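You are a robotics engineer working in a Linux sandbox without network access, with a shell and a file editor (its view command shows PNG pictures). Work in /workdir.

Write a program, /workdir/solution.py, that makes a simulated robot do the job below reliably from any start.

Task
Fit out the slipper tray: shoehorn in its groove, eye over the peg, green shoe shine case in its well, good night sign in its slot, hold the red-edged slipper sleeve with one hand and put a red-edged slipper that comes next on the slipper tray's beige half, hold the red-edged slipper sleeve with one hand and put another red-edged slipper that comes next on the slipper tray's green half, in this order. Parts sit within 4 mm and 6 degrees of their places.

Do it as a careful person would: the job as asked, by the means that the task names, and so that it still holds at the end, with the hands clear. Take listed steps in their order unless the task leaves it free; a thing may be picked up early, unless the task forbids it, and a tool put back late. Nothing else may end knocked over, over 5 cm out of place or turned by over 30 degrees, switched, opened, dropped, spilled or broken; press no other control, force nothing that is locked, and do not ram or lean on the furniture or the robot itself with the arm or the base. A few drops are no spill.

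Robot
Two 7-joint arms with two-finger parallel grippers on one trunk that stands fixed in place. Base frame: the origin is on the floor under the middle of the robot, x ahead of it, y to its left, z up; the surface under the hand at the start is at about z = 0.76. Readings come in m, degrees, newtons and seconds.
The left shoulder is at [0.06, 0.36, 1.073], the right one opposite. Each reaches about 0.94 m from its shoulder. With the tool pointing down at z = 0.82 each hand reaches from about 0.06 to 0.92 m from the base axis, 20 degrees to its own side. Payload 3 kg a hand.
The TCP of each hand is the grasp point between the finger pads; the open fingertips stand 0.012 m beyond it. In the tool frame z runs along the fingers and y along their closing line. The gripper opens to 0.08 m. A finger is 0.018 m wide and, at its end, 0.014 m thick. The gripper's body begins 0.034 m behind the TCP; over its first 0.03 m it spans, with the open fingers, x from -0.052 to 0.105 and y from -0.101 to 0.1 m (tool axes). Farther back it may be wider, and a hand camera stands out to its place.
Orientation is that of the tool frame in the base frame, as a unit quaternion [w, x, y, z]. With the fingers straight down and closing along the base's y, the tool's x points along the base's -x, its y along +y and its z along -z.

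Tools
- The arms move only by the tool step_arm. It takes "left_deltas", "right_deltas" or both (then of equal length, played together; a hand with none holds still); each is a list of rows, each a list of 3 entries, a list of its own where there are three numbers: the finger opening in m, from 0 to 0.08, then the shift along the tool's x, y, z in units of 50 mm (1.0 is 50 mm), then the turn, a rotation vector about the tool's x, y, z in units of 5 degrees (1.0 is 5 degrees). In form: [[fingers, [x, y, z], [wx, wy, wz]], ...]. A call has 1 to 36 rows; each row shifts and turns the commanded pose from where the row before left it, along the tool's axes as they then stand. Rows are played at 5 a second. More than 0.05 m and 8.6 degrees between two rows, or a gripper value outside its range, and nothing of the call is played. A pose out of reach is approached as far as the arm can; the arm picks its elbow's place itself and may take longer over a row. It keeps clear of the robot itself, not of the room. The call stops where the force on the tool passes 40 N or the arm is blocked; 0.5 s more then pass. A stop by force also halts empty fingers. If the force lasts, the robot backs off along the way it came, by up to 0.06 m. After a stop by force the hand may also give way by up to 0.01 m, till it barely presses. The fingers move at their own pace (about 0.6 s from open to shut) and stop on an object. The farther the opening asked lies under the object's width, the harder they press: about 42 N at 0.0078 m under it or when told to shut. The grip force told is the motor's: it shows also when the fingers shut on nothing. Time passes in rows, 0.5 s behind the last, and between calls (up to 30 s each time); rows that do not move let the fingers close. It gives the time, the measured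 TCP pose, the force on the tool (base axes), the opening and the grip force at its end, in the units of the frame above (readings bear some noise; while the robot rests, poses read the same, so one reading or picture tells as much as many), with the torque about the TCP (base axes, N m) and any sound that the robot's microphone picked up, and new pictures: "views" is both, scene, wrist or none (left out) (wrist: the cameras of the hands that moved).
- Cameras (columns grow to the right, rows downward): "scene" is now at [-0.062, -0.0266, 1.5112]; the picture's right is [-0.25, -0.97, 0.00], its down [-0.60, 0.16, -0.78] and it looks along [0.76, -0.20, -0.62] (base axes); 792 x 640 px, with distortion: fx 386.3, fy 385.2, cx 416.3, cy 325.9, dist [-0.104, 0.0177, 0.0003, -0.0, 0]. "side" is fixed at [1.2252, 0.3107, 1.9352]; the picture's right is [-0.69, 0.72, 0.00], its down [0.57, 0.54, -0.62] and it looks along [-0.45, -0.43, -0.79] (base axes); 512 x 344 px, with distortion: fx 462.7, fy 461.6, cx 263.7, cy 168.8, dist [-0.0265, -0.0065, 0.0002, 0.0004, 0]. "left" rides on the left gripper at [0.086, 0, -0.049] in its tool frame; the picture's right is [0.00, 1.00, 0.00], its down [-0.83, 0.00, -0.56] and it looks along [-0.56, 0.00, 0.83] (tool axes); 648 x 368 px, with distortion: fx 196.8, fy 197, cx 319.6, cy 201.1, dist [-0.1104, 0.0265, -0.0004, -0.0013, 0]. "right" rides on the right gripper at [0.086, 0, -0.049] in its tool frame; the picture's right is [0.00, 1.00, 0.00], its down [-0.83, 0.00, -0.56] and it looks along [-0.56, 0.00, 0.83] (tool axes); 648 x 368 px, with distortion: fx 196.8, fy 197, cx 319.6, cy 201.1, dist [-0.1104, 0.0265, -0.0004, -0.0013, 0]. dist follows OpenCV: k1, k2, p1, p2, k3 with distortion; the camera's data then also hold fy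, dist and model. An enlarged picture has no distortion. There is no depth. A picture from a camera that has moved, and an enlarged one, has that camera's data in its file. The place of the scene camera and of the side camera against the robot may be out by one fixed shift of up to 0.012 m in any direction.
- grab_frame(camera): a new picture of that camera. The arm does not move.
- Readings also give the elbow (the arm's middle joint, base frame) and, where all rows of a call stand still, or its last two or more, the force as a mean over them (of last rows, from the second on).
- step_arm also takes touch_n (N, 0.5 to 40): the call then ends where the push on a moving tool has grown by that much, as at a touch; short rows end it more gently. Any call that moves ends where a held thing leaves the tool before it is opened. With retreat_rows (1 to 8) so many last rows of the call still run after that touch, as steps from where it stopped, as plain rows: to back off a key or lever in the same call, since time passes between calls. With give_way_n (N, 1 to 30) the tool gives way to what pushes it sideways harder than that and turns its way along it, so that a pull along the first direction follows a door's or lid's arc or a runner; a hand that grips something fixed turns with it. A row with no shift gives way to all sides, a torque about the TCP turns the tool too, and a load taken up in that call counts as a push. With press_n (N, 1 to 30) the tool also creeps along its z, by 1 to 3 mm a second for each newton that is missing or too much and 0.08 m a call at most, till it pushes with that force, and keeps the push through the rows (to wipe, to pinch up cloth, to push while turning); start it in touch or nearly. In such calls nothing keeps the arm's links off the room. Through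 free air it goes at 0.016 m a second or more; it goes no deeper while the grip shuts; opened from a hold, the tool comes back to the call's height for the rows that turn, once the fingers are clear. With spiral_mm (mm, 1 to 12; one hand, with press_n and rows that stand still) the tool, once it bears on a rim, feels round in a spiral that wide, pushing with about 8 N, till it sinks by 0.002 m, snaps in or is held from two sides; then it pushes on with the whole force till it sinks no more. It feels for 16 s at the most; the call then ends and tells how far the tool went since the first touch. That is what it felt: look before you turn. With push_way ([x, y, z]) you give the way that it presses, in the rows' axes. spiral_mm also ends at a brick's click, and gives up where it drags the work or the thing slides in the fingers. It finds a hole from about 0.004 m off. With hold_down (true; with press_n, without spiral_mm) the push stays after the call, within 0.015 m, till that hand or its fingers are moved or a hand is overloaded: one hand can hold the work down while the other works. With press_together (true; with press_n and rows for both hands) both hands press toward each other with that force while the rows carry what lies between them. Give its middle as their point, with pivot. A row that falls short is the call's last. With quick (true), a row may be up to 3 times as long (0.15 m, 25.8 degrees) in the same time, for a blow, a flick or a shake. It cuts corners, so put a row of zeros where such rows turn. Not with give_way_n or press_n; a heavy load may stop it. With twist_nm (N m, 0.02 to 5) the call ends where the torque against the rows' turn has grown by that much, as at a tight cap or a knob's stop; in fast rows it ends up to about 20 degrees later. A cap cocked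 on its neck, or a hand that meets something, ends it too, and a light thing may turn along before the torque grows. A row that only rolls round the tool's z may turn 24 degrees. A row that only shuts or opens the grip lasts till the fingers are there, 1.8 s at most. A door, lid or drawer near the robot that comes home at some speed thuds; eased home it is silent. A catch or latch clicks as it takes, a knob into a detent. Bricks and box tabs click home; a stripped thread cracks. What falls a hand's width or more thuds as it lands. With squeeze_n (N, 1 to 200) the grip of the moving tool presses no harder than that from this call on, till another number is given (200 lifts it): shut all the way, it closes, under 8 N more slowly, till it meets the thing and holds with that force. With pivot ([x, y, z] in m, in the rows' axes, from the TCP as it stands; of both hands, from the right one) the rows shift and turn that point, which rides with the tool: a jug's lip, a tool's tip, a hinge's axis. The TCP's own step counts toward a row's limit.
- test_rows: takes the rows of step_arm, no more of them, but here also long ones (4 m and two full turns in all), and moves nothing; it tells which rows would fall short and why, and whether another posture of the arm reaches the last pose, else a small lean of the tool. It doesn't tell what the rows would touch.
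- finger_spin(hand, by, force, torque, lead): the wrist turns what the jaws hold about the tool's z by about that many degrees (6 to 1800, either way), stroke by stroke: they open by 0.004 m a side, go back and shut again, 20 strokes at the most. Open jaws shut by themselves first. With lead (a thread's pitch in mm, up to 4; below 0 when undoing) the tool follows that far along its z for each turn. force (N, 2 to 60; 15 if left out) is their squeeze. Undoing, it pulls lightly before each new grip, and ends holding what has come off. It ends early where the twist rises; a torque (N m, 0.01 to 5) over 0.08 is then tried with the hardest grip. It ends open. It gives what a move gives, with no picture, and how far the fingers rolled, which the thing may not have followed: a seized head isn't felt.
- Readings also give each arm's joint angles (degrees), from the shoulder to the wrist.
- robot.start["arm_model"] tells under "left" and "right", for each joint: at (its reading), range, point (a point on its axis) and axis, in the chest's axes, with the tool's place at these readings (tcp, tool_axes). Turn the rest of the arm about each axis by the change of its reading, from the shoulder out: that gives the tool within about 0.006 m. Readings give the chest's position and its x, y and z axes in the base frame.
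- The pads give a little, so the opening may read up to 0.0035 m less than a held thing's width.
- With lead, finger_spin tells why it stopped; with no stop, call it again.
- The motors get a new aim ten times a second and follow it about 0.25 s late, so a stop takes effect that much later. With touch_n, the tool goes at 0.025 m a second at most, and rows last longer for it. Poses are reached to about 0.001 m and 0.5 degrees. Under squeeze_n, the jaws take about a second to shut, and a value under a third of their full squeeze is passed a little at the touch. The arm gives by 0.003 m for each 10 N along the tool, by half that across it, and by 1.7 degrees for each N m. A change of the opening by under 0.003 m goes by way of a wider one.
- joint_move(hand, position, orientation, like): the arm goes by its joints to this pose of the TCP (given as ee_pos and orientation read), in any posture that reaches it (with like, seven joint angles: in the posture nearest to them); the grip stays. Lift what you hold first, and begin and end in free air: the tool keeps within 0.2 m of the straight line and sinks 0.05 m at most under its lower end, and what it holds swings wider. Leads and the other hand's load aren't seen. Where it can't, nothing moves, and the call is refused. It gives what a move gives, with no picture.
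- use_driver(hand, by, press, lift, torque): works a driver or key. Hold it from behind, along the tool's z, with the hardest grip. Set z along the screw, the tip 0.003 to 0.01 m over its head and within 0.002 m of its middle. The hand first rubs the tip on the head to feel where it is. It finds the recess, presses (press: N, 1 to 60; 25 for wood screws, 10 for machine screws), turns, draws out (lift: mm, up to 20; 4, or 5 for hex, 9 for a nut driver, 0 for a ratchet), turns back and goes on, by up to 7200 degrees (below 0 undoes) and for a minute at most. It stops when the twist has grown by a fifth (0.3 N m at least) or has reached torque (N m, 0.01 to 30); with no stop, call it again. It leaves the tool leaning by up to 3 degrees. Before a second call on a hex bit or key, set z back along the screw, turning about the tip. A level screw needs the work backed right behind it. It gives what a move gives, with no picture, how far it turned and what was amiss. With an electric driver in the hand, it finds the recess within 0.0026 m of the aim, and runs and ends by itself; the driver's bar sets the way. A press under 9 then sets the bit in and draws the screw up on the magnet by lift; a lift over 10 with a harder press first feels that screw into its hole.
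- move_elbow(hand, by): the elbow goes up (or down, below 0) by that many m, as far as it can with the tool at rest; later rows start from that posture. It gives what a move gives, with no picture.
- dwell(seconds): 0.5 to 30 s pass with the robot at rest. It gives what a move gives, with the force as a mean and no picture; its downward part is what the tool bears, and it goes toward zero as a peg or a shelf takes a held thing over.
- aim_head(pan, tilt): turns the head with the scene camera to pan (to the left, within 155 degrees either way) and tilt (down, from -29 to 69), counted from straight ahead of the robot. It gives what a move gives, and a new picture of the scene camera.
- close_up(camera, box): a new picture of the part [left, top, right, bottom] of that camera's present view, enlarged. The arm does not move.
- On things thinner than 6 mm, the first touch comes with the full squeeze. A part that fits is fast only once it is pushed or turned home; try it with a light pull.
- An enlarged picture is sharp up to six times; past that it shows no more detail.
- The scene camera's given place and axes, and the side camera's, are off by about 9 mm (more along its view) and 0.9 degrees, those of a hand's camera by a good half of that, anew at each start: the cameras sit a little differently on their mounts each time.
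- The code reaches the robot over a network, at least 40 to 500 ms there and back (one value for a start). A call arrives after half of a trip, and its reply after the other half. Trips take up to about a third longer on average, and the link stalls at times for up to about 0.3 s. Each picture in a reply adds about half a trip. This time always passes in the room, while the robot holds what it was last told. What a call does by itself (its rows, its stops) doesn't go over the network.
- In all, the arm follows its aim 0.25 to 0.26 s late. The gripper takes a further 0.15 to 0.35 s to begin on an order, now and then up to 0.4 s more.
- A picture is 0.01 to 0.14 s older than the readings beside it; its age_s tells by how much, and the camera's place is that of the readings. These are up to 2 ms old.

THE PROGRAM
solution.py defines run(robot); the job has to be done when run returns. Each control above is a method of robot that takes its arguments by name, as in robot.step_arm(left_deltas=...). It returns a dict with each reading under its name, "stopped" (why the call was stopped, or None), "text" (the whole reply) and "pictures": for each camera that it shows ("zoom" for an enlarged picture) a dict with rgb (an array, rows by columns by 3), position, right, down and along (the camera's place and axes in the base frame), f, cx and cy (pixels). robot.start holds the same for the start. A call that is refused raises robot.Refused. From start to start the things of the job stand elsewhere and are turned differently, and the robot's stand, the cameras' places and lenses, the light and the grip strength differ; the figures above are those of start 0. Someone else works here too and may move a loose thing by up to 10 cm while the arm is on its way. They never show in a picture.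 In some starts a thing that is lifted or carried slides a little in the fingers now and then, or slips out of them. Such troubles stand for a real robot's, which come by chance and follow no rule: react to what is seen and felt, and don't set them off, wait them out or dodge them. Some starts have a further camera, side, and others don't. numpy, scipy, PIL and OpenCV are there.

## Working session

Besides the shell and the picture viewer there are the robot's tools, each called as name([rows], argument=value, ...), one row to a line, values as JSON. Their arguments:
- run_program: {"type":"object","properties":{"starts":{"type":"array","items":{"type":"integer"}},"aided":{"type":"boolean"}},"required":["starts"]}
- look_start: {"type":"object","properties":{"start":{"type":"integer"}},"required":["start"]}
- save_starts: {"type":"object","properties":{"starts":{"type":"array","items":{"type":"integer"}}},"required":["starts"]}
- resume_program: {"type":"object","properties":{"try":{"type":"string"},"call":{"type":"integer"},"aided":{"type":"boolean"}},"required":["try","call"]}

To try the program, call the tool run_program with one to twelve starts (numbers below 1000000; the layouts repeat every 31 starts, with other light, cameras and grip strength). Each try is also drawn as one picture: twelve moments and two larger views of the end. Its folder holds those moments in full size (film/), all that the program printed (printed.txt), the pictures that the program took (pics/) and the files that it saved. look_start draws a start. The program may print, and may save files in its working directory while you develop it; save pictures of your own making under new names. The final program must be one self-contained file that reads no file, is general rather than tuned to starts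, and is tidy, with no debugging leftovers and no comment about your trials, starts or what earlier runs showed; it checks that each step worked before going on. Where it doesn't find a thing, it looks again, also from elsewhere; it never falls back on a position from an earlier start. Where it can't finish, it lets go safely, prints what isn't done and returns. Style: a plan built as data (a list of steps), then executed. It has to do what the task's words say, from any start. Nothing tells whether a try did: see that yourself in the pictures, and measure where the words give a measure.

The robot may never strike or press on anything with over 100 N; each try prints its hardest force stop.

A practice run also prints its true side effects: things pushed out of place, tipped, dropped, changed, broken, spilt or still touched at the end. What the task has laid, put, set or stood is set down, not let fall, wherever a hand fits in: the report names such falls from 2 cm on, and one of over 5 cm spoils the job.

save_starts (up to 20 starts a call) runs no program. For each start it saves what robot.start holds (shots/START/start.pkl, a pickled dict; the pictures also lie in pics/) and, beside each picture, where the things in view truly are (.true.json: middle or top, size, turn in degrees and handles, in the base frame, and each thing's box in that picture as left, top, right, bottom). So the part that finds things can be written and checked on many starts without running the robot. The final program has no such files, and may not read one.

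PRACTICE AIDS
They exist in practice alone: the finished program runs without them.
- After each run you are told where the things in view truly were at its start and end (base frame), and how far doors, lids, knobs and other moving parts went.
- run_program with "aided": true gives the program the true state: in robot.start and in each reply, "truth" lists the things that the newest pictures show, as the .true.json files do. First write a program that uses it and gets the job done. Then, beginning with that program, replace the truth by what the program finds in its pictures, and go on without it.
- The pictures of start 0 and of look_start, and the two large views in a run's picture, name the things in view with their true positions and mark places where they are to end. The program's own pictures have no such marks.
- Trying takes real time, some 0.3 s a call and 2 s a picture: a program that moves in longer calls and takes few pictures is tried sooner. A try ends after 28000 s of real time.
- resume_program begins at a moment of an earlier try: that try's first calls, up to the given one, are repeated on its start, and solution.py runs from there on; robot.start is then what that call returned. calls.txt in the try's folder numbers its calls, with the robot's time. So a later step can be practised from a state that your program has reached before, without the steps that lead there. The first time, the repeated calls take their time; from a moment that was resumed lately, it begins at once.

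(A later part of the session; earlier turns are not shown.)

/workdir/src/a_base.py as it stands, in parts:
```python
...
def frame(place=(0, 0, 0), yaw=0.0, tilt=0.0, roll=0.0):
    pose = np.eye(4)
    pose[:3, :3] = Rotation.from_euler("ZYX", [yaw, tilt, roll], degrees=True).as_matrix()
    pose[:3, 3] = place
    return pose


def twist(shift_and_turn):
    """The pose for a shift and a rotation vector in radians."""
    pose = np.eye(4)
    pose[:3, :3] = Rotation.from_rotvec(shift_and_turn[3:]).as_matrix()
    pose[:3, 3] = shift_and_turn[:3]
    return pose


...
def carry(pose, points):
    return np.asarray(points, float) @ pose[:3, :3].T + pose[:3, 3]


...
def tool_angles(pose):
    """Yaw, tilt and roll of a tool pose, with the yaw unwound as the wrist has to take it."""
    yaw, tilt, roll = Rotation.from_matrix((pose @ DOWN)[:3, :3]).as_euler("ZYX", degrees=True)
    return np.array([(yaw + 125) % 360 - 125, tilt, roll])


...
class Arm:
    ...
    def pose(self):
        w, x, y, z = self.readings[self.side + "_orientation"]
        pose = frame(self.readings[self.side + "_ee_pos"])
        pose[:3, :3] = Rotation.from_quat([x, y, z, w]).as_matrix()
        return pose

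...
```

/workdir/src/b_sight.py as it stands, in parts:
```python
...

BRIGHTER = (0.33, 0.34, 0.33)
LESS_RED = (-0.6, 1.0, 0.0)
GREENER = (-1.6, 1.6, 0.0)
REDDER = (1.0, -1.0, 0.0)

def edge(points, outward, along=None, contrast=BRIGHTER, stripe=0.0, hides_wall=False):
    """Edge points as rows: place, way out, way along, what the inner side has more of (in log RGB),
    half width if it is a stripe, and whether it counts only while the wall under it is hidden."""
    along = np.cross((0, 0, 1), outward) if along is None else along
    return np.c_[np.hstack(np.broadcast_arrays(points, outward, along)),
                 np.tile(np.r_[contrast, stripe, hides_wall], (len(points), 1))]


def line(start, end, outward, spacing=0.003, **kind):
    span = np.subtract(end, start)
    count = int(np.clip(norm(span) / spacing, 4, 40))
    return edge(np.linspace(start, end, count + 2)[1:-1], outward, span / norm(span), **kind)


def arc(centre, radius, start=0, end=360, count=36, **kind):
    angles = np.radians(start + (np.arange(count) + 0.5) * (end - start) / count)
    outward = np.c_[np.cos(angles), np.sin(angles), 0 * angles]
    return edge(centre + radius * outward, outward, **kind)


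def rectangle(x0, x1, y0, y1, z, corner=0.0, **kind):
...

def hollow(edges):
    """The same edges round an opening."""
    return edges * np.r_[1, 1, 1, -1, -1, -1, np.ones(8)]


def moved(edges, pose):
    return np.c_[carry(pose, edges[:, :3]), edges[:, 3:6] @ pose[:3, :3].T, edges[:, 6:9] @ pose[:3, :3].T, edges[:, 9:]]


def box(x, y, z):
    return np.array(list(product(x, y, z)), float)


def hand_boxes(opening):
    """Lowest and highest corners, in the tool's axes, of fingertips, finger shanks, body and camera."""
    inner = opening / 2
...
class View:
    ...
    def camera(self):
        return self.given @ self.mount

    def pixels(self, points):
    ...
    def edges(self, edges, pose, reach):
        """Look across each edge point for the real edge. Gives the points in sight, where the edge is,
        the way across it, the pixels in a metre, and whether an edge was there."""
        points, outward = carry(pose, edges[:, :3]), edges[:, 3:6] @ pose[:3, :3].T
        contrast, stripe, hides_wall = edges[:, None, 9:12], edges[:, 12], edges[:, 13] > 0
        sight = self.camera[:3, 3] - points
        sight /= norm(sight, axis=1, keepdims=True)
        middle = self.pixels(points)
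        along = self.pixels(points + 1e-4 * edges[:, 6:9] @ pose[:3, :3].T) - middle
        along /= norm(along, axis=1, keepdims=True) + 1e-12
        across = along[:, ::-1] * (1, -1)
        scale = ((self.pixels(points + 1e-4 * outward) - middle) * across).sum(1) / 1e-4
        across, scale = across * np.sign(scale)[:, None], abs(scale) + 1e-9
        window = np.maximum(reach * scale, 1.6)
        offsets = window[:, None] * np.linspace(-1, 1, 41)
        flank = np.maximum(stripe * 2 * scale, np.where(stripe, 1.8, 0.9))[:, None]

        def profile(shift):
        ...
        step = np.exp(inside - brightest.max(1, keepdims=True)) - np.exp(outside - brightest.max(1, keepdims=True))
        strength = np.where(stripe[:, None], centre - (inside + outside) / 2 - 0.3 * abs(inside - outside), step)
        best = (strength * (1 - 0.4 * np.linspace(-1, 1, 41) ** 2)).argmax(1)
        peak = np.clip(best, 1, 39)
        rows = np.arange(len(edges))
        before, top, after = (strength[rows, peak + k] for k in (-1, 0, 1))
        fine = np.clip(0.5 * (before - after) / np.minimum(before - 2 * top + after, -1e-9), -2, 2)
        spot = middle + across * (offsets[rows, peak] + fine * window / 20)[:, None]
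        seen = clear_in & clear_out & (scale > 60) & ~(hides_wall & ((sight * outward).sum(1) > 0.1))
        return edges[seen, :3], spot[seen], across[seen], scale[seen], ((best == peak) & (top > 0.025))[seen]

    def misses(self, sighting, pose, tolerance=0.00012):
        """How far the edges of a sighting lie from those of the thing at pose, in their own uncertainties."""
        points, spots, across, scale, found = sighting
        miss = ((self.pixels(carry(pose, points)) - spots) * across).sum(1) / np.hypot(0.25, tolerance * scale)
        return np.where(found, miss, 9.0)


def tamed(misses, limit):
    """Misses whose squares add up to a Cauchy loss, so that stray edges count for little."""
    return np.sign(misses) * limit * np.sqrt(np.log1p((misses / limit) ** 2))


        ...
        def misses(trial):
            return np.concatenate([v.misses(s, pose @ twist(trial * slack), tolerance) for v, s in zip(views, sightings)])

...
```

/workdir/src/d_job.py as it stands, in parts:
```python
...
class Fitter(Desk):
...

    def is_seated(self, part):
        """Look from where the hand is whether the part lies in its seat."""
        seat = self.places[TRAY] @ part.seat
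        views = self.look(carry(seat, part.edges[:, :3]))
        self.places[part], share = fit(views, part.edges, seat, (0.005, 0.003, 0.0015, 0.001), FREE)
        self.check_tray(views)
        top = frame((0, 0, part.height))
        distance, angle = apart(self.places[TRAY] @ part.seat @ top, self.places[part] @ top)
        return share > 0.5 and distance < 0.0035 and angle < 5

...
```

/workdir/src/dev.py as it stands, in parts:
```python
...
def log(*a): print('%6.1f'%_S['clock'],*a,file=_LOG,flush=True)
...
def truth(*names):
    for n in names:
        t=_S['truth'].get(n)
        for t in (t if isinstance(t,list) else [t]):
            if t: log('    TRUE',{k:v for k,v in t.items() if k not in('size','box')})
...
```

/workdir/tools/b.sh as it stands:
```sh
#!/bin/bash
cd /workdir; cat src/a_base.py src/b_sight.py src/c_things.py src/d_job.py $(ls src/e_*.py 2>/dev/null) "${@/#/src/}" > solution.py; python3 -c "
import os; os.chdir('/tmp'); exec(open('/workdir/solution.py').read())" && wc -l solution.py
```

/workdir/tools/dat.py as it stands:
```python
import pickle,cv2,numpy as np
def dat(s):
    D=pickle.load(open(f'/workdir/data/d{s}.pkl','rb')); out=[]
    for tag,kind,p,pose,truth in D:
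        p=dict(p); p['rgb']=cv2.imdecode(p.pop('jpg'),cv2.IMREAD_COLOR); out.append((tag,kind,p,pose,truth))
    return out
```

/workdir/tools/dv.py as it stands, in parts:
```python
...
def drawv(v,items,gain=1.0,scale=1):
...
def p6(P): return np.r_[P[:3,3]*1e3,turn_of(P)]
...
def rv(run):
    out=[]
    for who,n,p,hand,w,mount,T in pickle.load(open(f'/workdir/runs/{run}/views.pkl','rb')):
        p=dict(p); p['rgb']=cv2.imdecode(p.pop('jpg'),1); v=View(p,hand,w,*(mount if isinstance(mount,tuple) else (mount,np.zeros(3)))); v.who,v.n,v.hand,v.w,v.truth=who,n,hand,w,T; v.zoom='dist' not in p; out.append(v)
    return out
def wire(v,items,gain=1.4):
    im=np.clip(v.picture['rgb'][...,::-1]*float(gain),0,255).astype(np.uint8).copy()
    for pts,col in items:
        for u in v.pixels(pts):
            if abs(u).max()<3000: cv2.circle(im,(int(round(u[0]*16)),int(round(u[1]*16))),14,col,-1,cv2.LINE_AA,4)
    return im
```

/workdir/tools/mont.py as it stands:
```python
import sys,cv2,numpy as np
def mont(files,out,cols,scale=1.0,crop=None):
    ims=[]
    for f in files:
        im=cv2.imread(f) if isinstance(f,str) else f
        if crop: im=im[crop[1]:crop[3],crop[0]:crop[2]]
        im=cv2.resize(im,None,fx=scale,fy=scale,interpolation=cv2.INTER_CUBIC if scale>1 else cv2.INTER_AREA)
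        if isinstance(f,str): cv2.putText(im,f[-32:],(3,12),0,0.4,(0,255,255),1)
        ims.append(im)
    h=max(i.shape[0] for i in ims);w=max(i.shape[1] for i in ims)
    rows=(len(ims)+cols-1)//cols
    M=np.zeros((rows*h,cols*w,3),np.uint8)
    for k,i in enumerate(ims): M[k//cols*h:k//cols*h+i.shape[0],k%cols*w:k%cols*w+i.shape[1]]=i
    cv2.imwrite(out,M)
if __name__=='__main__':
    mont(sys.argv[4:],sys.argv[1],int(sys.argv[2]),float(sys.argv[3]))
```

run_program(starts=[0,6,11,21,13,28], aided=true)

```text
start 0: the program ran to its end; ended at 145 s after 83 calls; force stops 0; side effects: shoe sponge is still touched; picture: runs/021_start0/film.png
truly, at the start (base frame, m): shoehorn middle [0.48, -0.258, 0.768], turned -5.0 degrees; shoe shine case middle [0.607, -0.334, 0.773], turned 150.0 degrees; good night sign middle [0.598, -0.147, 0.792], turned -112.0 degrees; red-edged slipper middle [0.59, 0.096, 0.773]; red-edged slipper sleeve middle [0.59, 0.074, 0.769]; slipper tray's beige half top [0.89, -0.324, 0.765], turned -90.0 degrees; red-edged slipper middle [0.59, 0.095, 0.764]; slipper tray's green half top [0.759, -0.324, 0.765], turned -90.0 degrees; coaster middle [0.76, 0.145, 0.763], turned -90.0 degrees; sign holder middle [0.598, -0.147, 0.767], turned -112.0 degrees; coaster middle [0.76, 0.27, 0.763], turned -90.0 degrees; sponge middle [0.755, -0.02, 0.776]
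truly, at the end (base frame, m): shoehorn middle [0.848, -0.146, 0.78], turned -90.0 degrees; shoe shine case middle [0.71, -0.145, 0.793], turned 90.0 degrees; good night sign middle [0.598, -0.147, 0.792], turned -112.0 degrees; red-edged slipper middle [0.59, 0.096, 0.773]; red-edged slipper sleeve middle [0.59, 0.074, 0.769]; slipper tray's beige half top [0.871, -0.325, 0.765], turned -91.0 degrees; red-edged slipper middle [0.59, 0.095, 0.764]; slipper tray's green half top [0.74, -0.323, 0.765], turned -91.0 degrees; sign holder middle [0.598, -0.147, 0.767], turned -112.0 degrees; sponge middle [0.755, -0.02, 0.776]; slipper tray middle [0.815, -0.3, 0.775], turned -91.0 degrees; coaster middle [0.76, 0.145, 0.763], turned -90.0 degrees; wooden tray middle [0.99, 0.115, 0.791], turned -90.0 degrees; coaster middle [0.76, 0.27, 0.763], turned -90.0 degrees
OK shoehorn
FAIL the shoe shine case does not go into its seat

start 6: the program ran to its end; ended at 76 s after 49 calls; force stops 0; side effects: shoehorn is still touched; picture: runs/021_start6/film.png
truly, at the start (base frame, m): shoehorn middle [0.528, -0.052, 0.768], turned -12.0 degrees; shoe shine case middle [0.626, -0.118, 0.773], turned -101.0 degrees; good night sign middle [0.655, -0.009, 0.792], turned -90.0 degrees; red-edged slipper middle [0.59, 0.246, 0.773]; red-edged slipper sleeve middle [0.59, 0.224, 0.769]; slipper tray's beige half top [0.89, -0.174, 0.765], turned -90.0 degrees; red-edged slipper middle [0.59, 0.245, 0.764]; slipper tray's green half top [0.759, -0.174, 0.765], turned -90.0 degrees; sign holder middle [0.655, -0.009, 0.767], turned -90.0 degrees; coaster middle [0.76, 0.295, 0.763], turned -90.0 degrees; sponge middle [0.755, 0.13, 0.776]; slipper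 tray middle [0.834, -0.15, 0.775], turned -90.0 degrees; coaster middle [0.76, 0.42, 0.763], turned -90.0 degrees
truly, at the end (base frame, m): shoehorn middle [0.831, 0.004, 0.809], turned -90.0 degrees; shoe shine case middle [0.625, -0.118, 0.773], turned -100.0 degrees; good night sign middle [0.641, -0.009, 0.792], turned -91.0 degrees; red-edged slipper middle [0.59, 0.246, 0.773]; red-edged slipper sleeve middle [0.59, 0.224, 0.769]; slipper tray's beige half top [0.857, -0.175, 0.765], turned -91.0 degrees; red-edged slipper middle [0.59, 0.245, 0.764]; slipper tray's green half top [0.726, -0.173, 0.765], turned -91.0 degrees; slipper tray middle [0.801, -0.15, 0.775], turned -91.0 degrees; sponge middle [0.755, 0.13, 0.776]; sign holder middle [0.64, -0.009, 0.767], turned -91.0 degrees; wooden tray middle [0.99, 0.265, 0.791], turned -90.0 degrees; coaster middle [0.76, 0.295, 0.763], turned -90.0 degrees; night light middle [1.135, -0.21, 0.835], turned -90.0 degrees; coaster middle [0.76, 0.42, 0.763], turned -90.0 degrees
FAIL the right arm did not arrive: out of reach

start 11: the program ran to its end; ended at 110 s after 77 calls; force stops 0; side effects: shoe sponge is still touched; picture: runs/021_start11/film.png
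truly, at the start (base frame, m): shoehorn middle [0.58, -0.35, 0.768], turned -81.0 degrees; shoe shine case middle [0.515, -0.257, 0.773], turned 81.0 degrees; good night sign middle [0.617, -0.168, 0.792], turned -62.0 degrees; red-edged slipper middle [0.59, 0.095, 0.764]; red-edged slipper sleeve middle [0.59, 0.074, 0.769]; slipper tray's beige half top [0.89, -0.324, 0.765], turned -90.0 degrees; red-edged slipper middle [0.59, 0.096, 0.773]; slipper tray's green half top [0.759, -0.324, 0.765], turned -90.0 degrees; sign holder middle [0.617, -0.168, 0.767], turned -62.0 degrees; sponge middle [0.755, -0.02, 0.776]
truly, at the end (base frame, m): shoehorn middle [0.851, -0.146, 0.78], turned -91.0 degrees; shoe shine case middle [0.682, -0.146, 0.806], turned 90.0 degrees; good night sign middle [0.617, -0.168, 0.792], turned -62.0 degrees; red-edged slipper middle [0.59, 0.095, 0.764]; red-edged slipper sleeve middle [0.59, 0.074, 0.769]; slipper tray's beige half top [0.874, -0.324, 0.765], turned -90.0 degrees; red-edged slipper middle [0.59, 0.096, 0.773]; slipper tray's green half top [0.743, -0.324, 0.765], turned -90.0 degrees; sign holder middle [0.617, -0.168, 0.767], turned -62.0 degrees; sponge middle [0.755, -0.02, 0.776]; slipper tray middle [0.817, -0.3, 0.775], turned -90.0 degrees; coaster middle [0.76, 0.145, 0.763], turned -90.0 degrees; wooden tray middle [0.99, 0.115, 0.791], turned -90.0 degrees; coaster middle [0.76, 0.27, 0.763], turned -90.0 degrees
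OK shoehorn
FAIL the shoe shine case cannot be made out in the fingers

start 21: the program ran to its end; ended at 130 s after 88 calls; force stops 0; side effects: none; picture: runs/021_start21/film.png
truly, at the start (base frame, m): shoehorn middle [0.501, -0.11, 0.768], turned 145.0 degrees; shoe shine case middle [0.634, -0.23, 0.773], turned 163.0 degrees; good night sign middle [0.628, -0.13, 0.792], turned -75.0 degrees; red-edged slipper middle [0.59, 0.146, 0.773]; red-edged slipper sleeve middle [0.59, 0.124, 0.769]; slipper tray's beige half top [0.89, -0.274, 0.765], turned -90.0 degrees; red-edged slipper middle [0.59, 0.145, 0.764]; slipper tray's green half top [0.759, -0.274, 0.765], turned -90.0 degrees; sign holder middle [0.628, -0.13, 0.767], turned -75.0 degrees; coaster middle [0.76, 0.195, 0.763], turned -90.0 degrees; sponge middle [0.755, 0.03, 0.776]; slipper tray middle [0.834, -0.25, 0.775], turned -90.0 degrees; coaster middle [0.76, 0.32, 0.763], turned -90.0 degrees; slipper sleeve middle [0.774, -0.609, 0.769]
truly, at the end (base frame, m): shoehorn middle [0.848, -0.095, 0.78], turned -91.0 degrees; shoe shine case middle [0.713, -0.094, 0.785], turned -90.0 degrees; good night sign middle [0.949, -0.275, 0.792], turned -91.0 degrees; red-edged slipper middle [0.59, 0.146, 0.773]; red-edged slipper sleeve middle [0.59, 0.124, 0.769]; slipper tray's beige half top [0.87, -0.274, 0.765], turned -91.0 degrees; red-edged slipper middle [0.59, 0.145, 0.764]; slipper tray's green half top [0.739, -0.273, 0.765], turned -91.0 degrees; slipper tray middle [0.814, -0.25, 0.775], turned -91.0 degrees; night light middle [1.135, -0.31, 0.835], turned -90.0 degrees; water bottle middle [1.1, -0.47, 0.847], turned -110.0 degrees; lid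 middle [1.1, -0.47, 0.931], turned -110.0 degrees; water bottle middle [1.105, -0.54, 0.847], turned -95.0 degrees; lid middle [1.105, -0.54, 0.931], turned -95.0 degrees; sign holder middle [0.628, -0.13, 0.767], turned -75.0 degrees; slipper sleeve middle [0.95, -0.629, 0.769]
OK shoehorn
OK shoe shine case
OK good night sign

start 13: the program ran to its end; ended at 176 s after 105 calls; force stops 0; side effects: shoe sponge is still touched; picture: runs/021_start13/film.png
truly, at the start (base frame, m): shoehorn middle [0.538, -0.203, 0.768], turned -165.0 degrees; shoe shine case middle [0.63, -0.301, 0.773], turned -82.0 degrees; good night sign middle [0.632, -0.166, 0.792], turned -97.0 degrees; red-edged slipper middle [0.59, 0.096, 0.773]; red-edged slipper sleeve middle [0.59, 0.074, 0.769]; slipper tray's beige half top [0.89, -0.324, 0.765], turned -90.0 degrees; red-edged slipper middle [0.59, 0.095, 0.764]; slipper tray's green half top [0.759, -0.324, 0.765], turned -90.0 degrees; sign holder middle [0.632, -0.166, 0.767], turned -97.0 degrees
truly, at the end (base frame, m): shoehorn middle [0.849, -0.146, 0.78], turned -91.0 degrees; shoe shine case middle [0.723, -0.145, 0.792], turned -91.0 degrees; good night sign middle [0.632, -0.166, 0.792], turned -97.0 degrees; red-edged slipper middle [0.59, 0.096, 0.773]; red-edged slipper sleeve middle [0.59, 0.074, 0.769]; slipper tray's beige half top [0.869, -0.325, 0.765], turned -91.0 degrees; red-edged slipper middle [0.59, 0.095, 0.764]; slipper tray's green half top [0.738, -0.323, 0.765], turned -91.0 degrees; sign holder middle [0.632, -0.166, 0.767], turned -97.0 degrees; sponge middle [0.755, -0.02, 0.776]; slipper tray middle [0.813, -0.3, 0.775], turned -91.0 degrees; coaster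 middle [0.76, 0.145, 0.763], turned -90.0 degrees; wooden tray middle [0.99, 0.115, 0.791], turned -90.0 degrees; coaster middle [0.76, 0.27, 0.763], turned -90.0 degrees
OK shoehorn
FAIL the shoe shine case does not go into its seat

start 28: the program ran to its end; ended at 108 s after 79 calls; force stops 0; side effects: none; picture: runs/021_start28/film.png
truly, at the start (base frame, m): shoehorn middle [0.522, -0.013, 0.768], turned -167.0 degrees; shoe shine case middle [0.615, -0.215, 0.773], turned 138.0 degrees; good night sign middle [0.65, -0.008, 0.792], turned -92.0 degrees; red-edged slipper middle [0.59, 0.245, 0.764]; red-edged slipper sleeve middle [0.59, 0.224, 0.769]; slipper tray's beige half top [0.89, -0.174, 0.765], turned -90.0 degrees; red-edged slipper middle [0.59, 0.246, 0.773]; slipper tray's green half top [0.759, -0.174, 0.765], turned -90.0 degrees; sign holder middle [0.65, -0.008, 0.767], turned -92.0 degrees; slipper tray middle [0.834, -0.15, 0.775], turned -90.0 degrees; coaster middle [0.76, 0.295, 0.763], turned -90.0 degrees; slipper sleeve middle [0.774, -0.509, 0.769]; sponge middle [0.755, 0.13, 0.776]; grey-edged slipper middle [0.776, -0.53, 0.776]; grey-edged slipper middle [0.774, -0.531, 0.764]; coaster middle [0.76, 0.42, 0.763], turned -90.0 degrees
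truly, at the end (base frame, m): shoehorn middle [0.832, 0.001, 0.78], turned -91.0 degrees; shoe shine case middle [0.699, 0.004, 0.785], turned 89.0 degrees; good night sign middle [0.931, -0.18, 0.792], turned -92.0 degrees; red-edged slipper middle [0.59, 0.245, 0.764]; red-edged slipper sleeve middle [0.59, 0.224, 0.769]; slipper tray's beige half top [0.852, -0.177, 0.765], turned -91.0 degrees; red-edged slipper middle [0.59, 0.246, 0.773]; slipper tray's green half top [0.722, -0.174, 0.765], turned -91.0 degrees; slipper tray middle [0.797, -0.152, 0.775], turned -91.0 degrees; water bottle middle [1.1, -0.37, 0.847], turned -110.0 degrees; lid middle [1.1, -0.37, 0.931], turned -110.0 degrees; water bottle middle [1.105, -0.44, 0.847], turned -95.0 degrees; lid middle [1.105, -0.44, 0.931], turned -95.0 degrees; sign holder middle [0.638, -0.007, 0.767], turned -91.0 degrees; slipper sleeve middle [0.95, -0.529, 0.769]; sponge middle [0.755, 0.13, 0.776]
OK shoehorn
OK shoe shine case
OK good night sign
```

```bash
cd /workdir; cat > tools/l.sh <<'E'
#!/bin/bash
# l.sh run from-pattern [n]
awk -v p="$2" '$0~p{f=1} f' /workdir/runs/$1/log.txt | sed -e 's/ q \[[^]]*\]//' -e 's/  */ /g' | awk '{ if ($2=="lag") {sub(/^ *[0-9.]* lag/," lag"); printf "%s", $0} else printf "\n%s", $0 }' | cut -c1-${4:-230} | head -${3:-60}; echo
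E
tools/l.sh 021_start0 "== shoe shine" 36; tools/l.sh 021_start6 "== shoehorn" 100 | tail -12
```

```text
 82.1 == shoe shine case
 87.9 #47 move<travel<pick r 15 [ 607. -333.1 832.7 61. -0.1 -0.2] F [0.9, 0.5, -0.1] w48.5  lag [ 0.2 -0.3 -0.1] [ 0. -0.3 0.1]
 87.9 fit examine #49 share 0.81 change [-0.4 -0.4 -0.1 -0. 0. -1.7] at [ 606.9 -333.4 759.9 -0. 0. 59.2]
 90.6 #50 move<pick<fit_part r 1 [ 607.1 -333.8 801.9 59.3 0.1 0.1] F [-0.6, -0.5, 0.9] w48.5  lag [ 0.1 -0.4 0.5] [-0. 0.1 0.2]
 92.5 #51 feel<pick<fit_part r 5 [ 606.9 -333.5 783.7 59.3 0. 0. ] F [0.1, 0.2, 0.3] w48.5  lag [-0.1 -0. 0.9] [ 0. -0. 0.1]
 94.9 #52 grip<pick<fit_part r 2 [ 606.8 -333.6 783.5 59.3 0. 0. ] F [0.2, -0.2, -1.0] w33.6  lag [-0.2 -0.1 0.4] [ 0. -0. 0.1]
 96.5 #53 move<nudge<pick r 3 [ 607.2 -333.9 798.9 59.3 0. 0. ] F [0.2, 0.5, -0.2] w33.6  lag [ 0.3 -0.4 -0.3] [ 0. -0. 0.1]
 99.6 #54 move<travel<insert r 11 [ 755.3 -145.5 822.4 -0.3 -0.1 -0.1] F [-0.3, 0.0, 0.3] w33.6  lag [0.1 0.2 0.1] [-0.1 -0.1 0. ]
 99.6 fit gauge #56 share 0.83 change [-4.2 -0.1 1.9 -0. -0.8 -0. ] at [ 759.5 -145.6 820.5 0.5 179.1 -0.1]
 99.6 fit check_tray #56 share 0.89 change [ 0.1 0.1 0.5 -0. -0. -0. ] at [ 806.5 -324.2 760.5 -0. -0. -0.6]
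 103.3 #57 move<insert<fit_part r 7 [ 711.2 -145.3 807.7 -0.3 0.7 0.2] F [0.0, 0.3, -0.7] w33.6  lag [-0.1 -0.1 0.1] [ 0.2 -0. 0.1]
 105.2 #58 feel<insert<fit_part r 8 [ 711. -145.2 803.3 -0.3 0.7 0.2] F [0.0, 0.4, 0.4] w33.6 STOP stopped in row 5 (right hand): the force on the tool changed by as muc  lag [-0.3 0. 6.7] [ 0.2 -0. 0.1]
 107.5 #59 move<insert<fit_part r 7 [ 751.7 -146. 824.1 -0.3 0.7 -0.3] F [-0.1, 1.2, -0.5] w33.6  lag [ 0.4 -0.5 -0.2] [-0.3 -0. 0.1]
 107.5 fit gauge #61 share 0.82 change [-0.1 0.2 0.3 -0. 0. -0.1] at [ 751.8 -145.8 823.8 -0.4 -179.3 0.5]
 107.5 fit check_tray #61 share 0.88 change [-0.1 0.1 0.4 -0. -0. -0. ] at [ 806.3 -324. 760.4 -0. -0. -0.6]
 111.2 #62 move<insert<fit_part r 7 [ 711.1 -145.1 808.3 -0.3 0.8 -0.3] F [-0.3, 0.4, -0.4] w33.6  lag [0.1 0.2 0.4] [-0.3 0.1 0.2]
 113.2 #63 feel<insert<fit_part r 8 [ 711.1 -145. 803.2 -0.3 0.8 -0.3] F [-0.4, 0.0, -0.2] w33.6 STOP stopped in row 5 (right hand): the force on the tool changed by as muc  lag [0.1 0.2 6.2] [-0.2 0.1 0.1]
 115.5 #64 move<insert<fit_part r 7 [ 751.3 -146.3 825.1 -1. 0.8 0.2] F [-0.2, 0.8, 0.4] w33.6  lag [ 0.3 -0.7 0.5] [ 0.3 0.1 -0.5]
 115.5 fit gauge #66 share 0.78 change [-1.6 -0.2 1. -0. -0.4 0. ] at [ 752.8 -146.5 824.1 -1.7 -179.6 -0.4]
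 115.5 fit check_tray #66 share 0.84 change [-0.4 -0. 0.5 -0. -0. 0.2] at [ 806. -324.1 760.5 -0. -0. -0.4]
 119.3 #67 move<insert<fit_part r 7 [ 708.4 -145.8 808.6 -0.5 1.3 0.3] F [-0.1, 0.9, -0.3] w33.6  lag [-0. -0.3 -0.3] [ 0.4 0.2 -0.2]
 121.3 #68 feel<insert<fit_part r 8 [ 708.9 -146.2 803.1 -0.5 1.3 0.3] F [-0.2, 0.1, 0.0] w33.6 STOP stopped in row 6 (right hand): the force on the tool changed by as muc  lag [ 0.5 -0.6 5.3] [ 0.3 0.1 -0.1]
 123.7 #69 move<insert<fit_part r 7 [ 748.3 -145.6 825.3 -0.5 0.8 -0.3] F [0.5, 0.5, -0.6] w33.6  lag [-0.1 0. -0.3] [-0.3 -0.3 -0.2]
 123.7 fit gauge #71 share 0.85 change [ 1.8 0. -1.4 -0. 0.5 -0. ] at [ 746.5 -145.5 826.7 -0.7 -178.7 0.5]
 123.7 fit check_tray #71 share 0.83 change [-0.2 0.2 0.6 -0. -0. 0.1] at [ 805.8 -323.8 760.6 -0. -0. -0.3]
 127.2 #72 move<insert<fit_part r 6 [ 709.8 -144.2 807.7 -0. 0.6 -0.3] F [0.1, 0.3, -0.3] w33.6  lag [-0.1 1.2 0.2] [-0.3 -0. 0.2]
 129.3 #73 feel<insert<fit_part r 8 [ 710.1 -145.1 803.5 -0. 0.7 -0.3] F [-0.2, 0.1, 0.2] w33.6 STOP stopped in row 6 (right hand): the force on the tool changed by as muc  lag [ 0.3 -0.1 6.9] [-0.2 0.1 0.2]
 131.6 #74 move<insert<fit_part r 7 [ 749.5 -146.1 823.1 -0.5 0.2 0.1] F [-0.2, 0.2, -0.6] w33.6  lag [-0.4 -0.6 -1.1] [ 0.2 -0.4 -0.2]
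 131.6 fit gauge #76 share 0.84 change [ 0.3 0.1 -0.2 -0. 0.1 -0.1] at [ 749.2 -146. 823.3 -0.6 -179.7 -0.2]
 131.6 fit check_tray #76 share 0.83 change [ 0.2 0.1 0.5 -0. -0. -0. ] at [ 806. -323.7 760.5 -0. -0. -0.4]
 135.1 #77 move<insert<fit_part r 6 [ 710.3 -145.5 807.4 -0.5 0.6 -0.3] F [0.6, 0.6, -0.2] w33.6  lag [-0.2 -0.1 0.1] [-0.3 0.1 -0.1]
 136.9 #78 feel<insert<fit_part r 8 [ 710.5 -145.7 803.4 -0.5 0.7 -0.2] F [0.3, 0.7, -0.3] w33.6 STOP stopped in row 4 (right hand): the force on the tool changed by as muc  lag [ 0. -0.3 7.1] [-0.1 0.2 -0.1]
 139.2 #79 move<insert<fit_part r 7 [ 749.9 -145.5 824. -0.5 0.2 -0. ] F [0.1, 0.0, -0.4] w33.6  lag [-0.6 0.1 0. ] [ 0.1 -0.3 -0.1]
 139.2 fit gauge #81 share 0.81 change [ 0.1 0. -0.1 0. 0. -0. ] at [ 749.8 -145.5 824.1 -0.7 -179.8 0. ]
 139.2 fit check_tray #81 share 0.86 change [-0.1 0.2 0.6 -0. -0. 0. ] at [ 805.9 -323.5 760.5 -0. -0. -0.3]

 63.8 #40 move<nudge<pick r 3 [ 717.8 -187.8 799.4 89.4 24.9 -0. ] F [0.3, 0.0, -0.9] w21.7  lag [-0.2 0.2 -0.7] [ 0.1 -0. 0. ]
 67.5 #41 move<travel<insert r 15 [835.2 2.7 817.7 179.4 25.2 -0.1] F [1.5, 0.6, 0.0] w21.7  lag [ 0.1 -1.4 -0.1] [ 0.3 -0.1 -0.1]
 67.5 fit gauge #43 share 0.90 change [-1.4 0. 1.3 -0. 1.3 0. ] at [834.5 2.7 815.9 175.2 -0.9 41.3]
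 67.5 fit check_tray #43 share 0.53 change [ 2.4 -0.7 -0.1 -0. 0. 0. ] at [ 786.3 -174.1 759.4 -0. 0. -0.4]
 69.4 #44 move<insert<fit_part r 2 [838.6 2.6 812.5 179.6 23.7 0.1] F [-0.2, 0.4, -0.1] w21.7  lag [ 0.4 -0.9 -0.1] [-0. 0.1 -0.1]
 72.2 #45 feel<insert<fit_part r 12 [838.4 2.5 801. 179.6 24.1 0.1] F [0.2, -0.3, 0.7] w21.7 STOP stopped in row 11 (right hand): the force on the tool changed by as mu  lag [ 0.1 -0.7 5.6] [-0. -0.4 -0.1]
 73.7 #46 move<insert<fit_part r 4 [837.9 4.6 819.2 179.4 23.1 0.1] F [0.1, -0.7, -0.8] w21.7  lag [-0.3 1.1 -0.4] [ 0. 0.6 -0.2]
 73.7 fit gauge #48 share 0.86 change [ 0.3 -0.1 -2.8 0.1 6.5 -0.2] at [837.1 4.7 821.9 173.9 -0.5 45.8]
 73.7 fit check_tray #48 share 0.97 change [ 5.4 0.5 0. -0. -0. -0.1] at [ 791.7 -173.6 759.6 -0. -0. -0.5]
 75.6 #49 move<insert<fit_part r 2 [840.5 3.6 819.1 179.7 20.1 0.3] F [0.6, 0.7, 0.2] w21.7  lag [-4. -0.2 9.3] [-0.2 -2.9 0.3]
 75.6 FAIL the right arm did not arrive: out of reach
```

```bash
cd /workdir; tools/l.sh 021_start6 "== shoehorn" 22 170; grep -h check_tray runs/021_*/log.txt | awk '{printf "%s ", $6}'; python3 tools/mont.py view/m.png 2 1 runs/021_start0/v056_0.jpg runs/021_start0/v056_1.jpg runs/021_start0/v049_1.jpg runs/021_start6/v043_0.jpg
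```

```text
 14.7 == shoehorn
 24.1 #12 move<travel<draw_tray r 2 [ 790.6 -142.6 825.2 180. 11.9 0.3] F [0.0, -0.1, 0.9] w0.0  lag [ 0.5 -1.4 0.6] [-0.3 0.1 -0.2]
 24.1 fit check_tray #13 share 0.93 change [-0.1 0.1 0.1 -0. -0. 0. ] at [ 825.1 -174.1 759.7 -0. -0. 0.2]
 25.5 #14 move<draw_tray<fit_part r 1 [ 789.9 -140. 785.1 180.2 12.1 0.4] F [0.1, -0.1, 0.1] w0.0  lag [-0.2 1.2 0.5] [-0.4 -0.1 -0.1]
 27.4 #15 feel<draw_tray<fit_part r 5 [ 790.3 -140.9 778.9 180.2 12.1 0.4] F [-0.3, 0.1, 0.2] w0.0 STOP stopped in row 5 (right hand): the force on the tool changed by as
 28.5 #16 press<draw_tray<fit_part r 2 [ 790.4 -140.9 778.9 180.1 12.1 0.2] F [-2.5, 0.0, 4.9] w0.0  lag [0.1 0. 0. ] [0.1 0. 0. ]
 30.4 #17 press<draw_tray<fit_part r 6 [ 749.7 -140.2 779. 180. 12.2 0. ] F [3.4, 0.2, 4.6] w0.0  lag [1.3 0.7 0.1] [ 0.2 -0.1 -0.1]
 31.5 #18 move<nudge<draw_tray r 2 [ 748.4 -140.5 855.2 180. 12.2 0. ] F [-0.2, -0.2, -0.8] w0.0  lag [-1.3 -0.3 -3.8] [0. 0. 0.]
 31.5 fit check_tray #19 share 0.58 change [-1.2 0.7 -0.1 -0. -0. -0.6] at [ 783.8 -173.4 759.5 -0. -0. -0.4]
 31.5 #20 test right hand would fall short: row 20, 21 (row 20: the arm is stretched; short by 0.025 m and 21.0 degrees; another posture of the arm reaches the last pose)
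 35.8 #22 move<travel<pick r 13 [528.5 -46.2 826.3 78. 0.2 -0. ] F [0.0, -0.3, -0.6] w35.9  lag [-0.3 -1. -0.3] [-0.2 0. -0. ]
 35.8 fit examine #24 share 0.99 change [ 0.7 -0.2 -0. -0. -0. 0.2] at [540.7 10.2 759.6 0. -0. 78.2]
 37.5 #25 move<pick<fit_part r 1 [528.6 -45.4 790.8 78.2 0.2 -0. ] F [-0.7, 0.1, -0.5] w35.9  lag [-0.6 -0.8 -0.3] [-0.2 0. 0.1]
 39.0 #26 feel<pick<fit_part r 4 [528.8 -44.7 777.2 78.2 0.2 -0. ] F [-0.1, -0.3, -0.6] w35.9  lag [-0.3 0.1 0.7] [-0.1 0. 0. ]
 40.7 #27 grip<pick<fit_part r 2 [528.9 -44.7 777.4 78.2 0.2 -0. ] F [-0.4, 1.0, 0.1] w21.2  lag [-0.1 0.1 0.7] [-0.1 0. 0. ]
 42.0 #28 move<nudge<pick r 3 [528.7 -45.5 793. 78.2 0.2 -0. ] F [1.0, -0.8, -0.3] w21.2  lag [-0.3 -0.7 0.1] [-0.1 0. 0. ]
 47.8 #29 move<travel<lay_down r 25 [ 715.7 -185.7 789.5 -90.2 0.2 0.1] F [-0.2, -0.5, -0.1] w21.2  lag [-2. 1. 0.6] [ 0.1 -0.1 0.2]
 49.2 #30 feel<lay_down<fit_part r 4 [ 717.9 -186. 782.6 -90.2 0.2 0.1] F [0.6, 0.2, 1.5] w21.2  lag [0.8 0.4 0.5] [ 0.1 -0.1 0.2]
 50.7 #31 grip<let_go<lay_down r 2 [ 717.7 -186. 782.5 -90.6 0.3 0.2] F [-0.2, -0.6, 0.7] w30.2  lag [0.4 0.3 0.2] [ 0.1 -0.1 -0.4]
 52.0 #32 move<nudge<let_go r 3 [ 717.8 -186.9 822.2 -90.5 0.3 0.2] F [-0.2, -0.3, 0.7] w30.2  lag [ 0.4 -0.7 -0.1] [ 0.1 -0.1 -0.1]
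 57.6 #34 move<travel<pick r 23 [ 718.2 -188.9 833. 90.3 25. 0.2] F [-0.2, 0.0, -1.1] w36.4  lag [ 0.3 -0.7 -1.3] [-0.1 0.3 0.4]

0.92 0.91 0.92 0.92 0.98 0.99 0.89 0.88 0.84 0.83 0.83 0.86 0.91 0.93 0.90 0.93 0.97 0.93 0.94 0.95 0.91 0.57 0.47 0.96 0.96 0.90 0.92 0.95 0.97 0.97 0.97 0.97 0.97 0.91 0.93 0.91 0.94 0.97 0.99 0.95 0.94 0.91 0.69 0.99 0.98 0.88 0.94 0.94 0.97 0.98 0.95 0.79 0.95 0.77 0.93 0.58 0.53 0.97 
```

View /workdir/view/m.png

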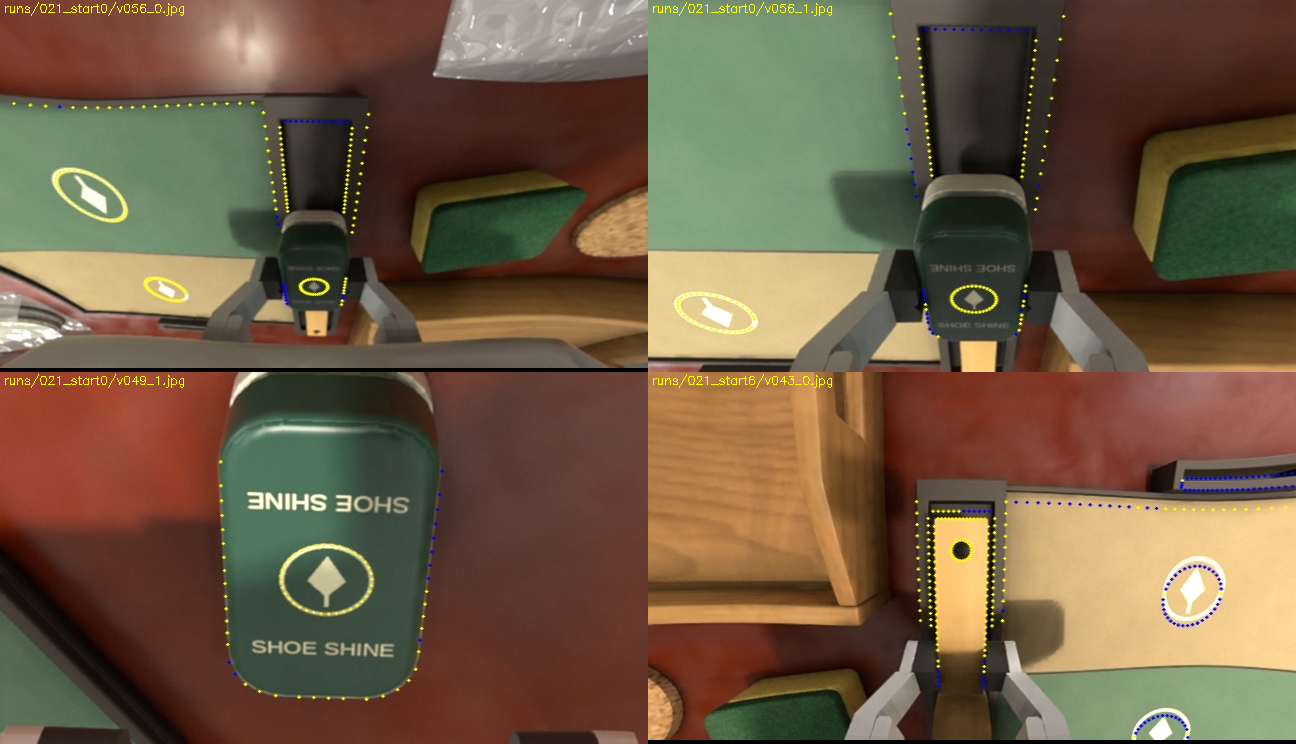

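```bash
cd /workdir; cat > /tmp/a6.py <<'E'
exec(open('/workdir/tools/dv.py').read())
ims=[]
for run in ('021_start0','021_start11','021_start21','021_start28','021_start13'):
    for v in rv(run):
        t=v.truth.get('shoe shine case')
        if v.who=='gauge' and v.zoom and abs(v.w-0.012-0.034)<0.003 or (v.who=='gauge' and v.zoom and abs(v.w-0.072)<0.003):
            P=frame((*t['centre'][:2],t['centre'][2]-0.013),t['yaw']+90)
            c=v.pixels(np.array([t['centre']]))[0]
            im=wire(v,[(carry(P,rectangle(-.03,.03,-.017,.017,z,0.01)[:,:3]),col) for z,col in ((0,(0,0,255)),(0.026,(0,255,255)))],1.6)
            x0,y0=int(np.clip(c[0]-140,0,368)),int(np.clip(c[1]-130,0,128))
            ims.append(im[y0:y0+240,x0:x0+280]); print(run,v.n,t,tool_angles(v.hand),v.hand[:3,3]); break
mont(ims,'view/m.png',3,1.6)
E
python3 /tmp/a6.py
```

```text
021_start0 56 {'name': 'shoe shine case', 'centre': [0.755, -0.146, 0.812], 'size': [0.034, 0.06, 0.026], 'yaw': 90.0, 'tilt': 0, 'foot_top_z': [0.799, 0.825]} [-0.34 -0.11 -0.11] [ 0.76 -0.15  0.82]
021_start11 67 {'name': 'shoe shine case', 'centre': [0.676, -0.146, 0.81], 'size': [0.034, 0.06, 0.026], 'yaw': 90.0, 'tilt': 0, 'foot_top_z': [0.797, 0.823]} [179.77   0.23  -0.34] [ 0.68 -0.15  0.82]
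021_start21 55 {'name': 'shoe shine case', 'centre': [0.755, -0.094, 0.811], 'size': [0.034, 0.06, 0.026], 'yaw': -90.0, 'tilt': 0, 'foot_top_z': [0.798, 0.824]} [-1.01 11.82  0.24] [ 0.75 -0.09  0.82]
021_start28 47 {'name': 'shoe shine case', 'centre': [0.737, 0.004, 0.813], 'size': [0.034, 0.06, 0.026], 'yaw': 89.0, 'tilt': 0, 'foot_top_z': [0.8, 0.826]} [-1.62 11.82 -0.05] [0.74 0.   0.82]
021_start13 78 {'name': 'shoe shine case', 'centre': [0.676, -0.142, 0.812], 'size': [0.034, 0.06, 0.026], 'yaw': -91.0, 'tilt': 0, 'foot_top_z': [0.799, 0.826]} [179.08   0.12   0.23] [ 0.68 -0.14  0.82]
```

View /workdir/view/m.png

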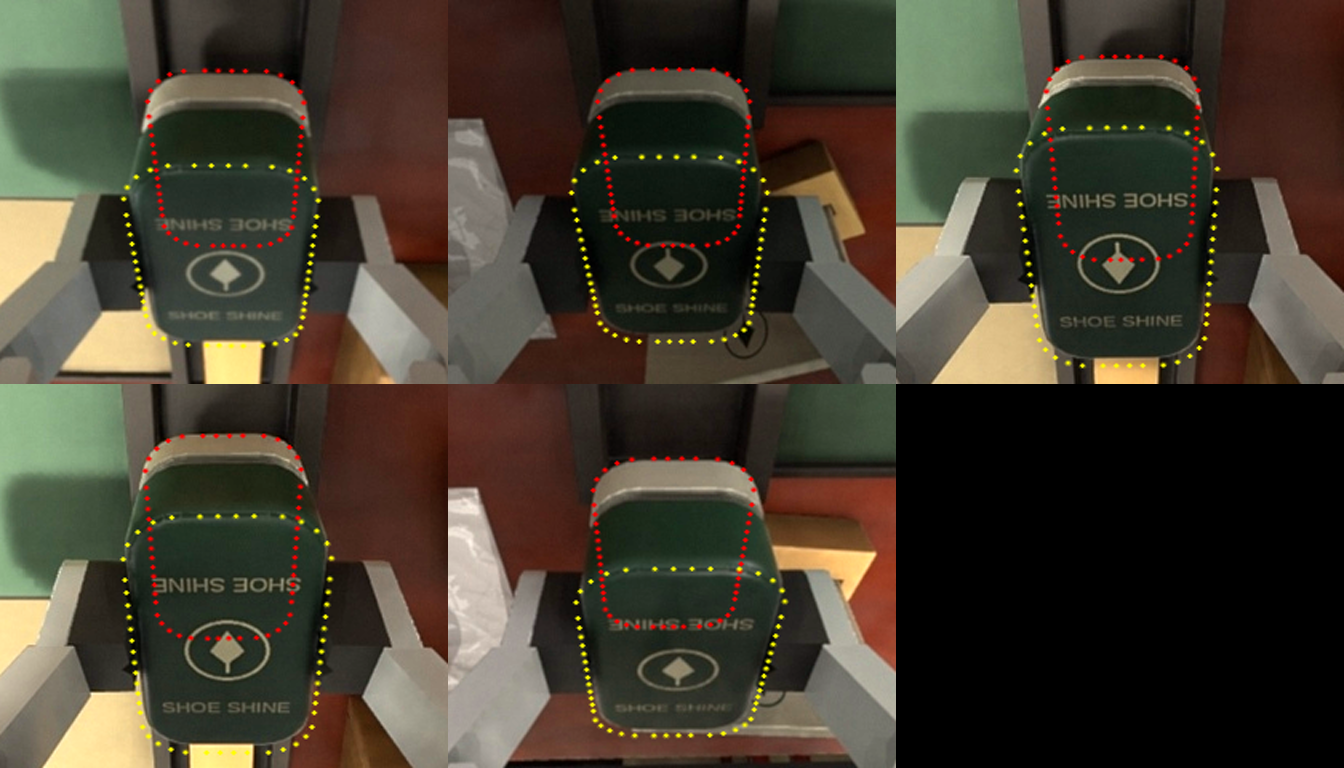

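```bash
cd /workdir; python3 - <<'E'
def sub(f,a,b,cnt=1):
    s=open(f).read(); assert a in s,(f,a); open(f,'w').write(s.replace(a,b,cnt))
B='src/b_sight.py'
s=open(B).read()
i,j=s.index('def edge('),s.index('def line(')
s=s[:i]+'''def edge(points, outward, along=None, contrast=BRIGHTER, stripe=0.0, hides_wall=False):
    """Edge points as rows: place, way out, way along, the side from which it shows (zero for any),
    what the inner side has more of (in log RGB), and its half width if it is a stripe.
    With hides_wall it counts only while the wall under it is hidden."""
    along = np.cross((0, 0, 1), outward) if along is None else along
    shows_from = hides_wall * np.subtract((0, 0, 0.1), outward)
    return np.c_[np.hstack(np.broadcast_arrays(points, outward, along, shows_from)),
                 np.tile(np.r_[contrast, stripe], (len(points), 1))]


'''+s[j:]
i,j=s.index('def hollow('),s.index('def box(')
s=s[:i]+'''def hollow(edges):
    """The same edges round an opening."""
    return np.c_[edges[:, :3], -edges[:, 3:6], edges[:, 6:]]


def on_wall(edges):
    """The same outline as the lower edge of a band on the walls."""
    return np.c_[edges[:, :3], np.tile((0, 0, -1), (len(edges), 1)), edges[:, 6:9], edges[:, 3:6] - (0, 0, 0.15), edges[:, 12:]]


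def moved(edges, pose):
    return np.c_[carry(pose, edges[:, :3]), (edges[:, 3:12].reshape(-1, 3) @ pose[:3, :3].T).reshape(-1, 9), edges[:, 12:]]


'''+s[j:]
open(B,'w').write(s)
sub(B,'''        points, outward = carry(pose, edges[:, :3]), edges[:, 3:6] @ pose[:3, :3].T
        contrast, stripe, hides_wall = edges[:, None, 9:12], edges[:, 12], edges[:, 13] > 0
        sight = self.camera[:3, 3] - points
        sight /= norm(sight, axis=1, keepdims=True)
        middle = self.pixels(points)
        along = self.pixels(points + 1e-4 * edges[:, 6:9] @ pose[:3, :3].T) - middle
''','''        points, outward, along, shows_from = np.hsplit(moved(edges, pose)[:, :12], 4)
        contrast, stripe = edges[:, None, 12:15], edges[:, 15]
        middle = self.pixels(points)
        along = self.pixels(points + 1e-4 * along) - middle
''')
sub(B,'''& ~(hides_wall & ((sight * outward).sum(1) > 0.1))''','''& (((self.camera[:3, 3] - points) * shows_from).sum(1) >= 0)''')
sub(B,'''BRIGHTER = (0.33, 0.34, 0.33)
''','''BRIGHTER = (0.33, 0.34, 0.33)
DARKER = (-0.6, -0.2, -0.2)
''')
E
cat > /tmp/a7.py <<'E'
exec(open('/workdir/tools/dv.py').read())
obs=[]
for run in ('021_start0','021_start11','021_start21','021_start28','021_start13'):
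    k=0
    for v in rv(run):
        t=v.truth.get('shoe shine case')
        if not t or not v.zoom or t['tilt']>0: continue
        if np.linalg.norm(np.array(t['centre'])[:2]-v.hand[:2,3])>0.01 or v.who=='is_seated': continue
        if v.who=='gauge':
            k+=1
            if k>2: continue
        obs.append((v,frame((*t['centre'][:2],t['centre'][2]-0.013),t['yaw']+90)))
print(len(obs))
def model(g):
    rr,hx,hy,zt,r,zb,bx,by,z0,ox,oy,rb=g
    return [arc((0,0,0.026),rr,stripe=0.00045),rectangle(-hx,hx,-hy,hy,zt,r,contrast=GREENER,hides_wall=True),
      on_wall(rectangle(-bx,bx,-by,by,zb,rb,contrast=DARKER,spacing=0.002)),on_wall(rectangle(-ox,ox,-oy,oy,z0,rb,spacing=0.002))]
g0=np.array([7.4,29.8,16.8,24.5,10,11.5,30,17,0.8,29.6,16.6,10])*1e-3
gs=np.array([1,1,1,1,2,3,.05,.3,1,.3,.3,2])*1e-3
n=len(obs); x=np.zeros(12+6*n); sl=np.array([.0003,.0003,.0003,.003,.003,.006])
cnt=[len(m) for m in model(g0)]
import functools
_line=line
def line(a,b,o,spacing=0.003,**k): return edge(np.linspace(a,b,12)[1:-1],o,np.subtract(b,a)/norm(np.subtract(b,a)),**k)
for reach in (0.003,0.002,0.001,0.001):
    S=[]
    for i,(v,P) in enumerate(obs):
        E=np.vstack(model(g0+x[:12]*gs)); Q=P@twist(x[12+6*i:18+6*i]*sl)
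        sg=v.edges(E,Q,reach); idx=[np.argmin(norm(E[:,:3]-p,axis=1)) for p in sg[0]]; S.append((sg,idx))
    def res(x,split=False):
        E=np.vstack(model(g0+x[:12]*gs)); out=[]
        for i,((v,P),(sg,idx)) in enumerate(zip(obs,S)):
            out.append(v.misses((E[idx,:3],)+sg[1:],P@twist(x[12+6*i:18+6*i]*sl)))
        return out if split else np.r_[0.3*tamed(np.concatenate(out),1.5),x]
    x=least_squares(res,x,max_nfev=12).x
    print((g0+x[:12]*gs)*1e3)
ends=np.cumsum([0]+[len(m) for m in model(g0)])
for (v,P),(sg,idx),m,i in zip(obs,S,res(x,True),range(n)):
    idx=np.array(idx); print(v.who,[ '%d/%d'%((abs(m[(idx>=a)&(idx<b)])<2.5).sum(),((idx>=a)&(idx<b)).sum()) for a,b in zip(ends,ends[1:])],p6(twist(x[12+6*i:18+6*i]*sl)))
mont([drawv(v,[(np.vstack(model(g0+x[:12]*gs)),P@twist(x[12+6*i:18+6*i]*sl))],1.6) for i,(v,P) in list(enumerate(obs))[:4]],'view/m.png',2,1)
E
python3 /tmp/a7.py
```

```text
17Traceback (most recent call last):
  File "/tmp/a7.py", line 21, in <module>
    cnt=[len(m) for m in model(g0)]
                         ~~~~~^^^^
  File "/tmp/a7.py", line 17, in model
    on_wall(rectangle(-bx,bx,-by,by,zb,rb,contrast=DARKER,spacing=0.002)),on_wall(rectangle(-ox,ox,-oy,oy,z0,rb,spacing=0.002))]
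            ~~~~~~~~~^^^^^^^^^^^^^^^^^^^^^^^^^^^^^^^^^^^^^^^^^^^^^^^^^^^
  File "b_sight", line 40, in rectangle
    mont([drawv(v,[(np.vstack(model(g0+x[:12]*gs)),P@twist(x[12+6*i:18+6*i]*sl))],1.6) for i,(v,P) in list(enumerate(obs))[:4]],'view/m.png',2,1)
                 ^^^^^^^^^^^^^^^^^^^^^^^^^^^^^^^^^^^^^^^^^^^^^^^^^^^^^^
  File "b_sight", line 31, in arc
    E=np.vstack(model(g0+x[:12]*gs)); out=[]
       ^^^^^^^^^^^^^^^^^^^^^^^^^^^^^^^^^^^^^
TypeError: edge() got an unexpected keyword argument 'spacing'
```

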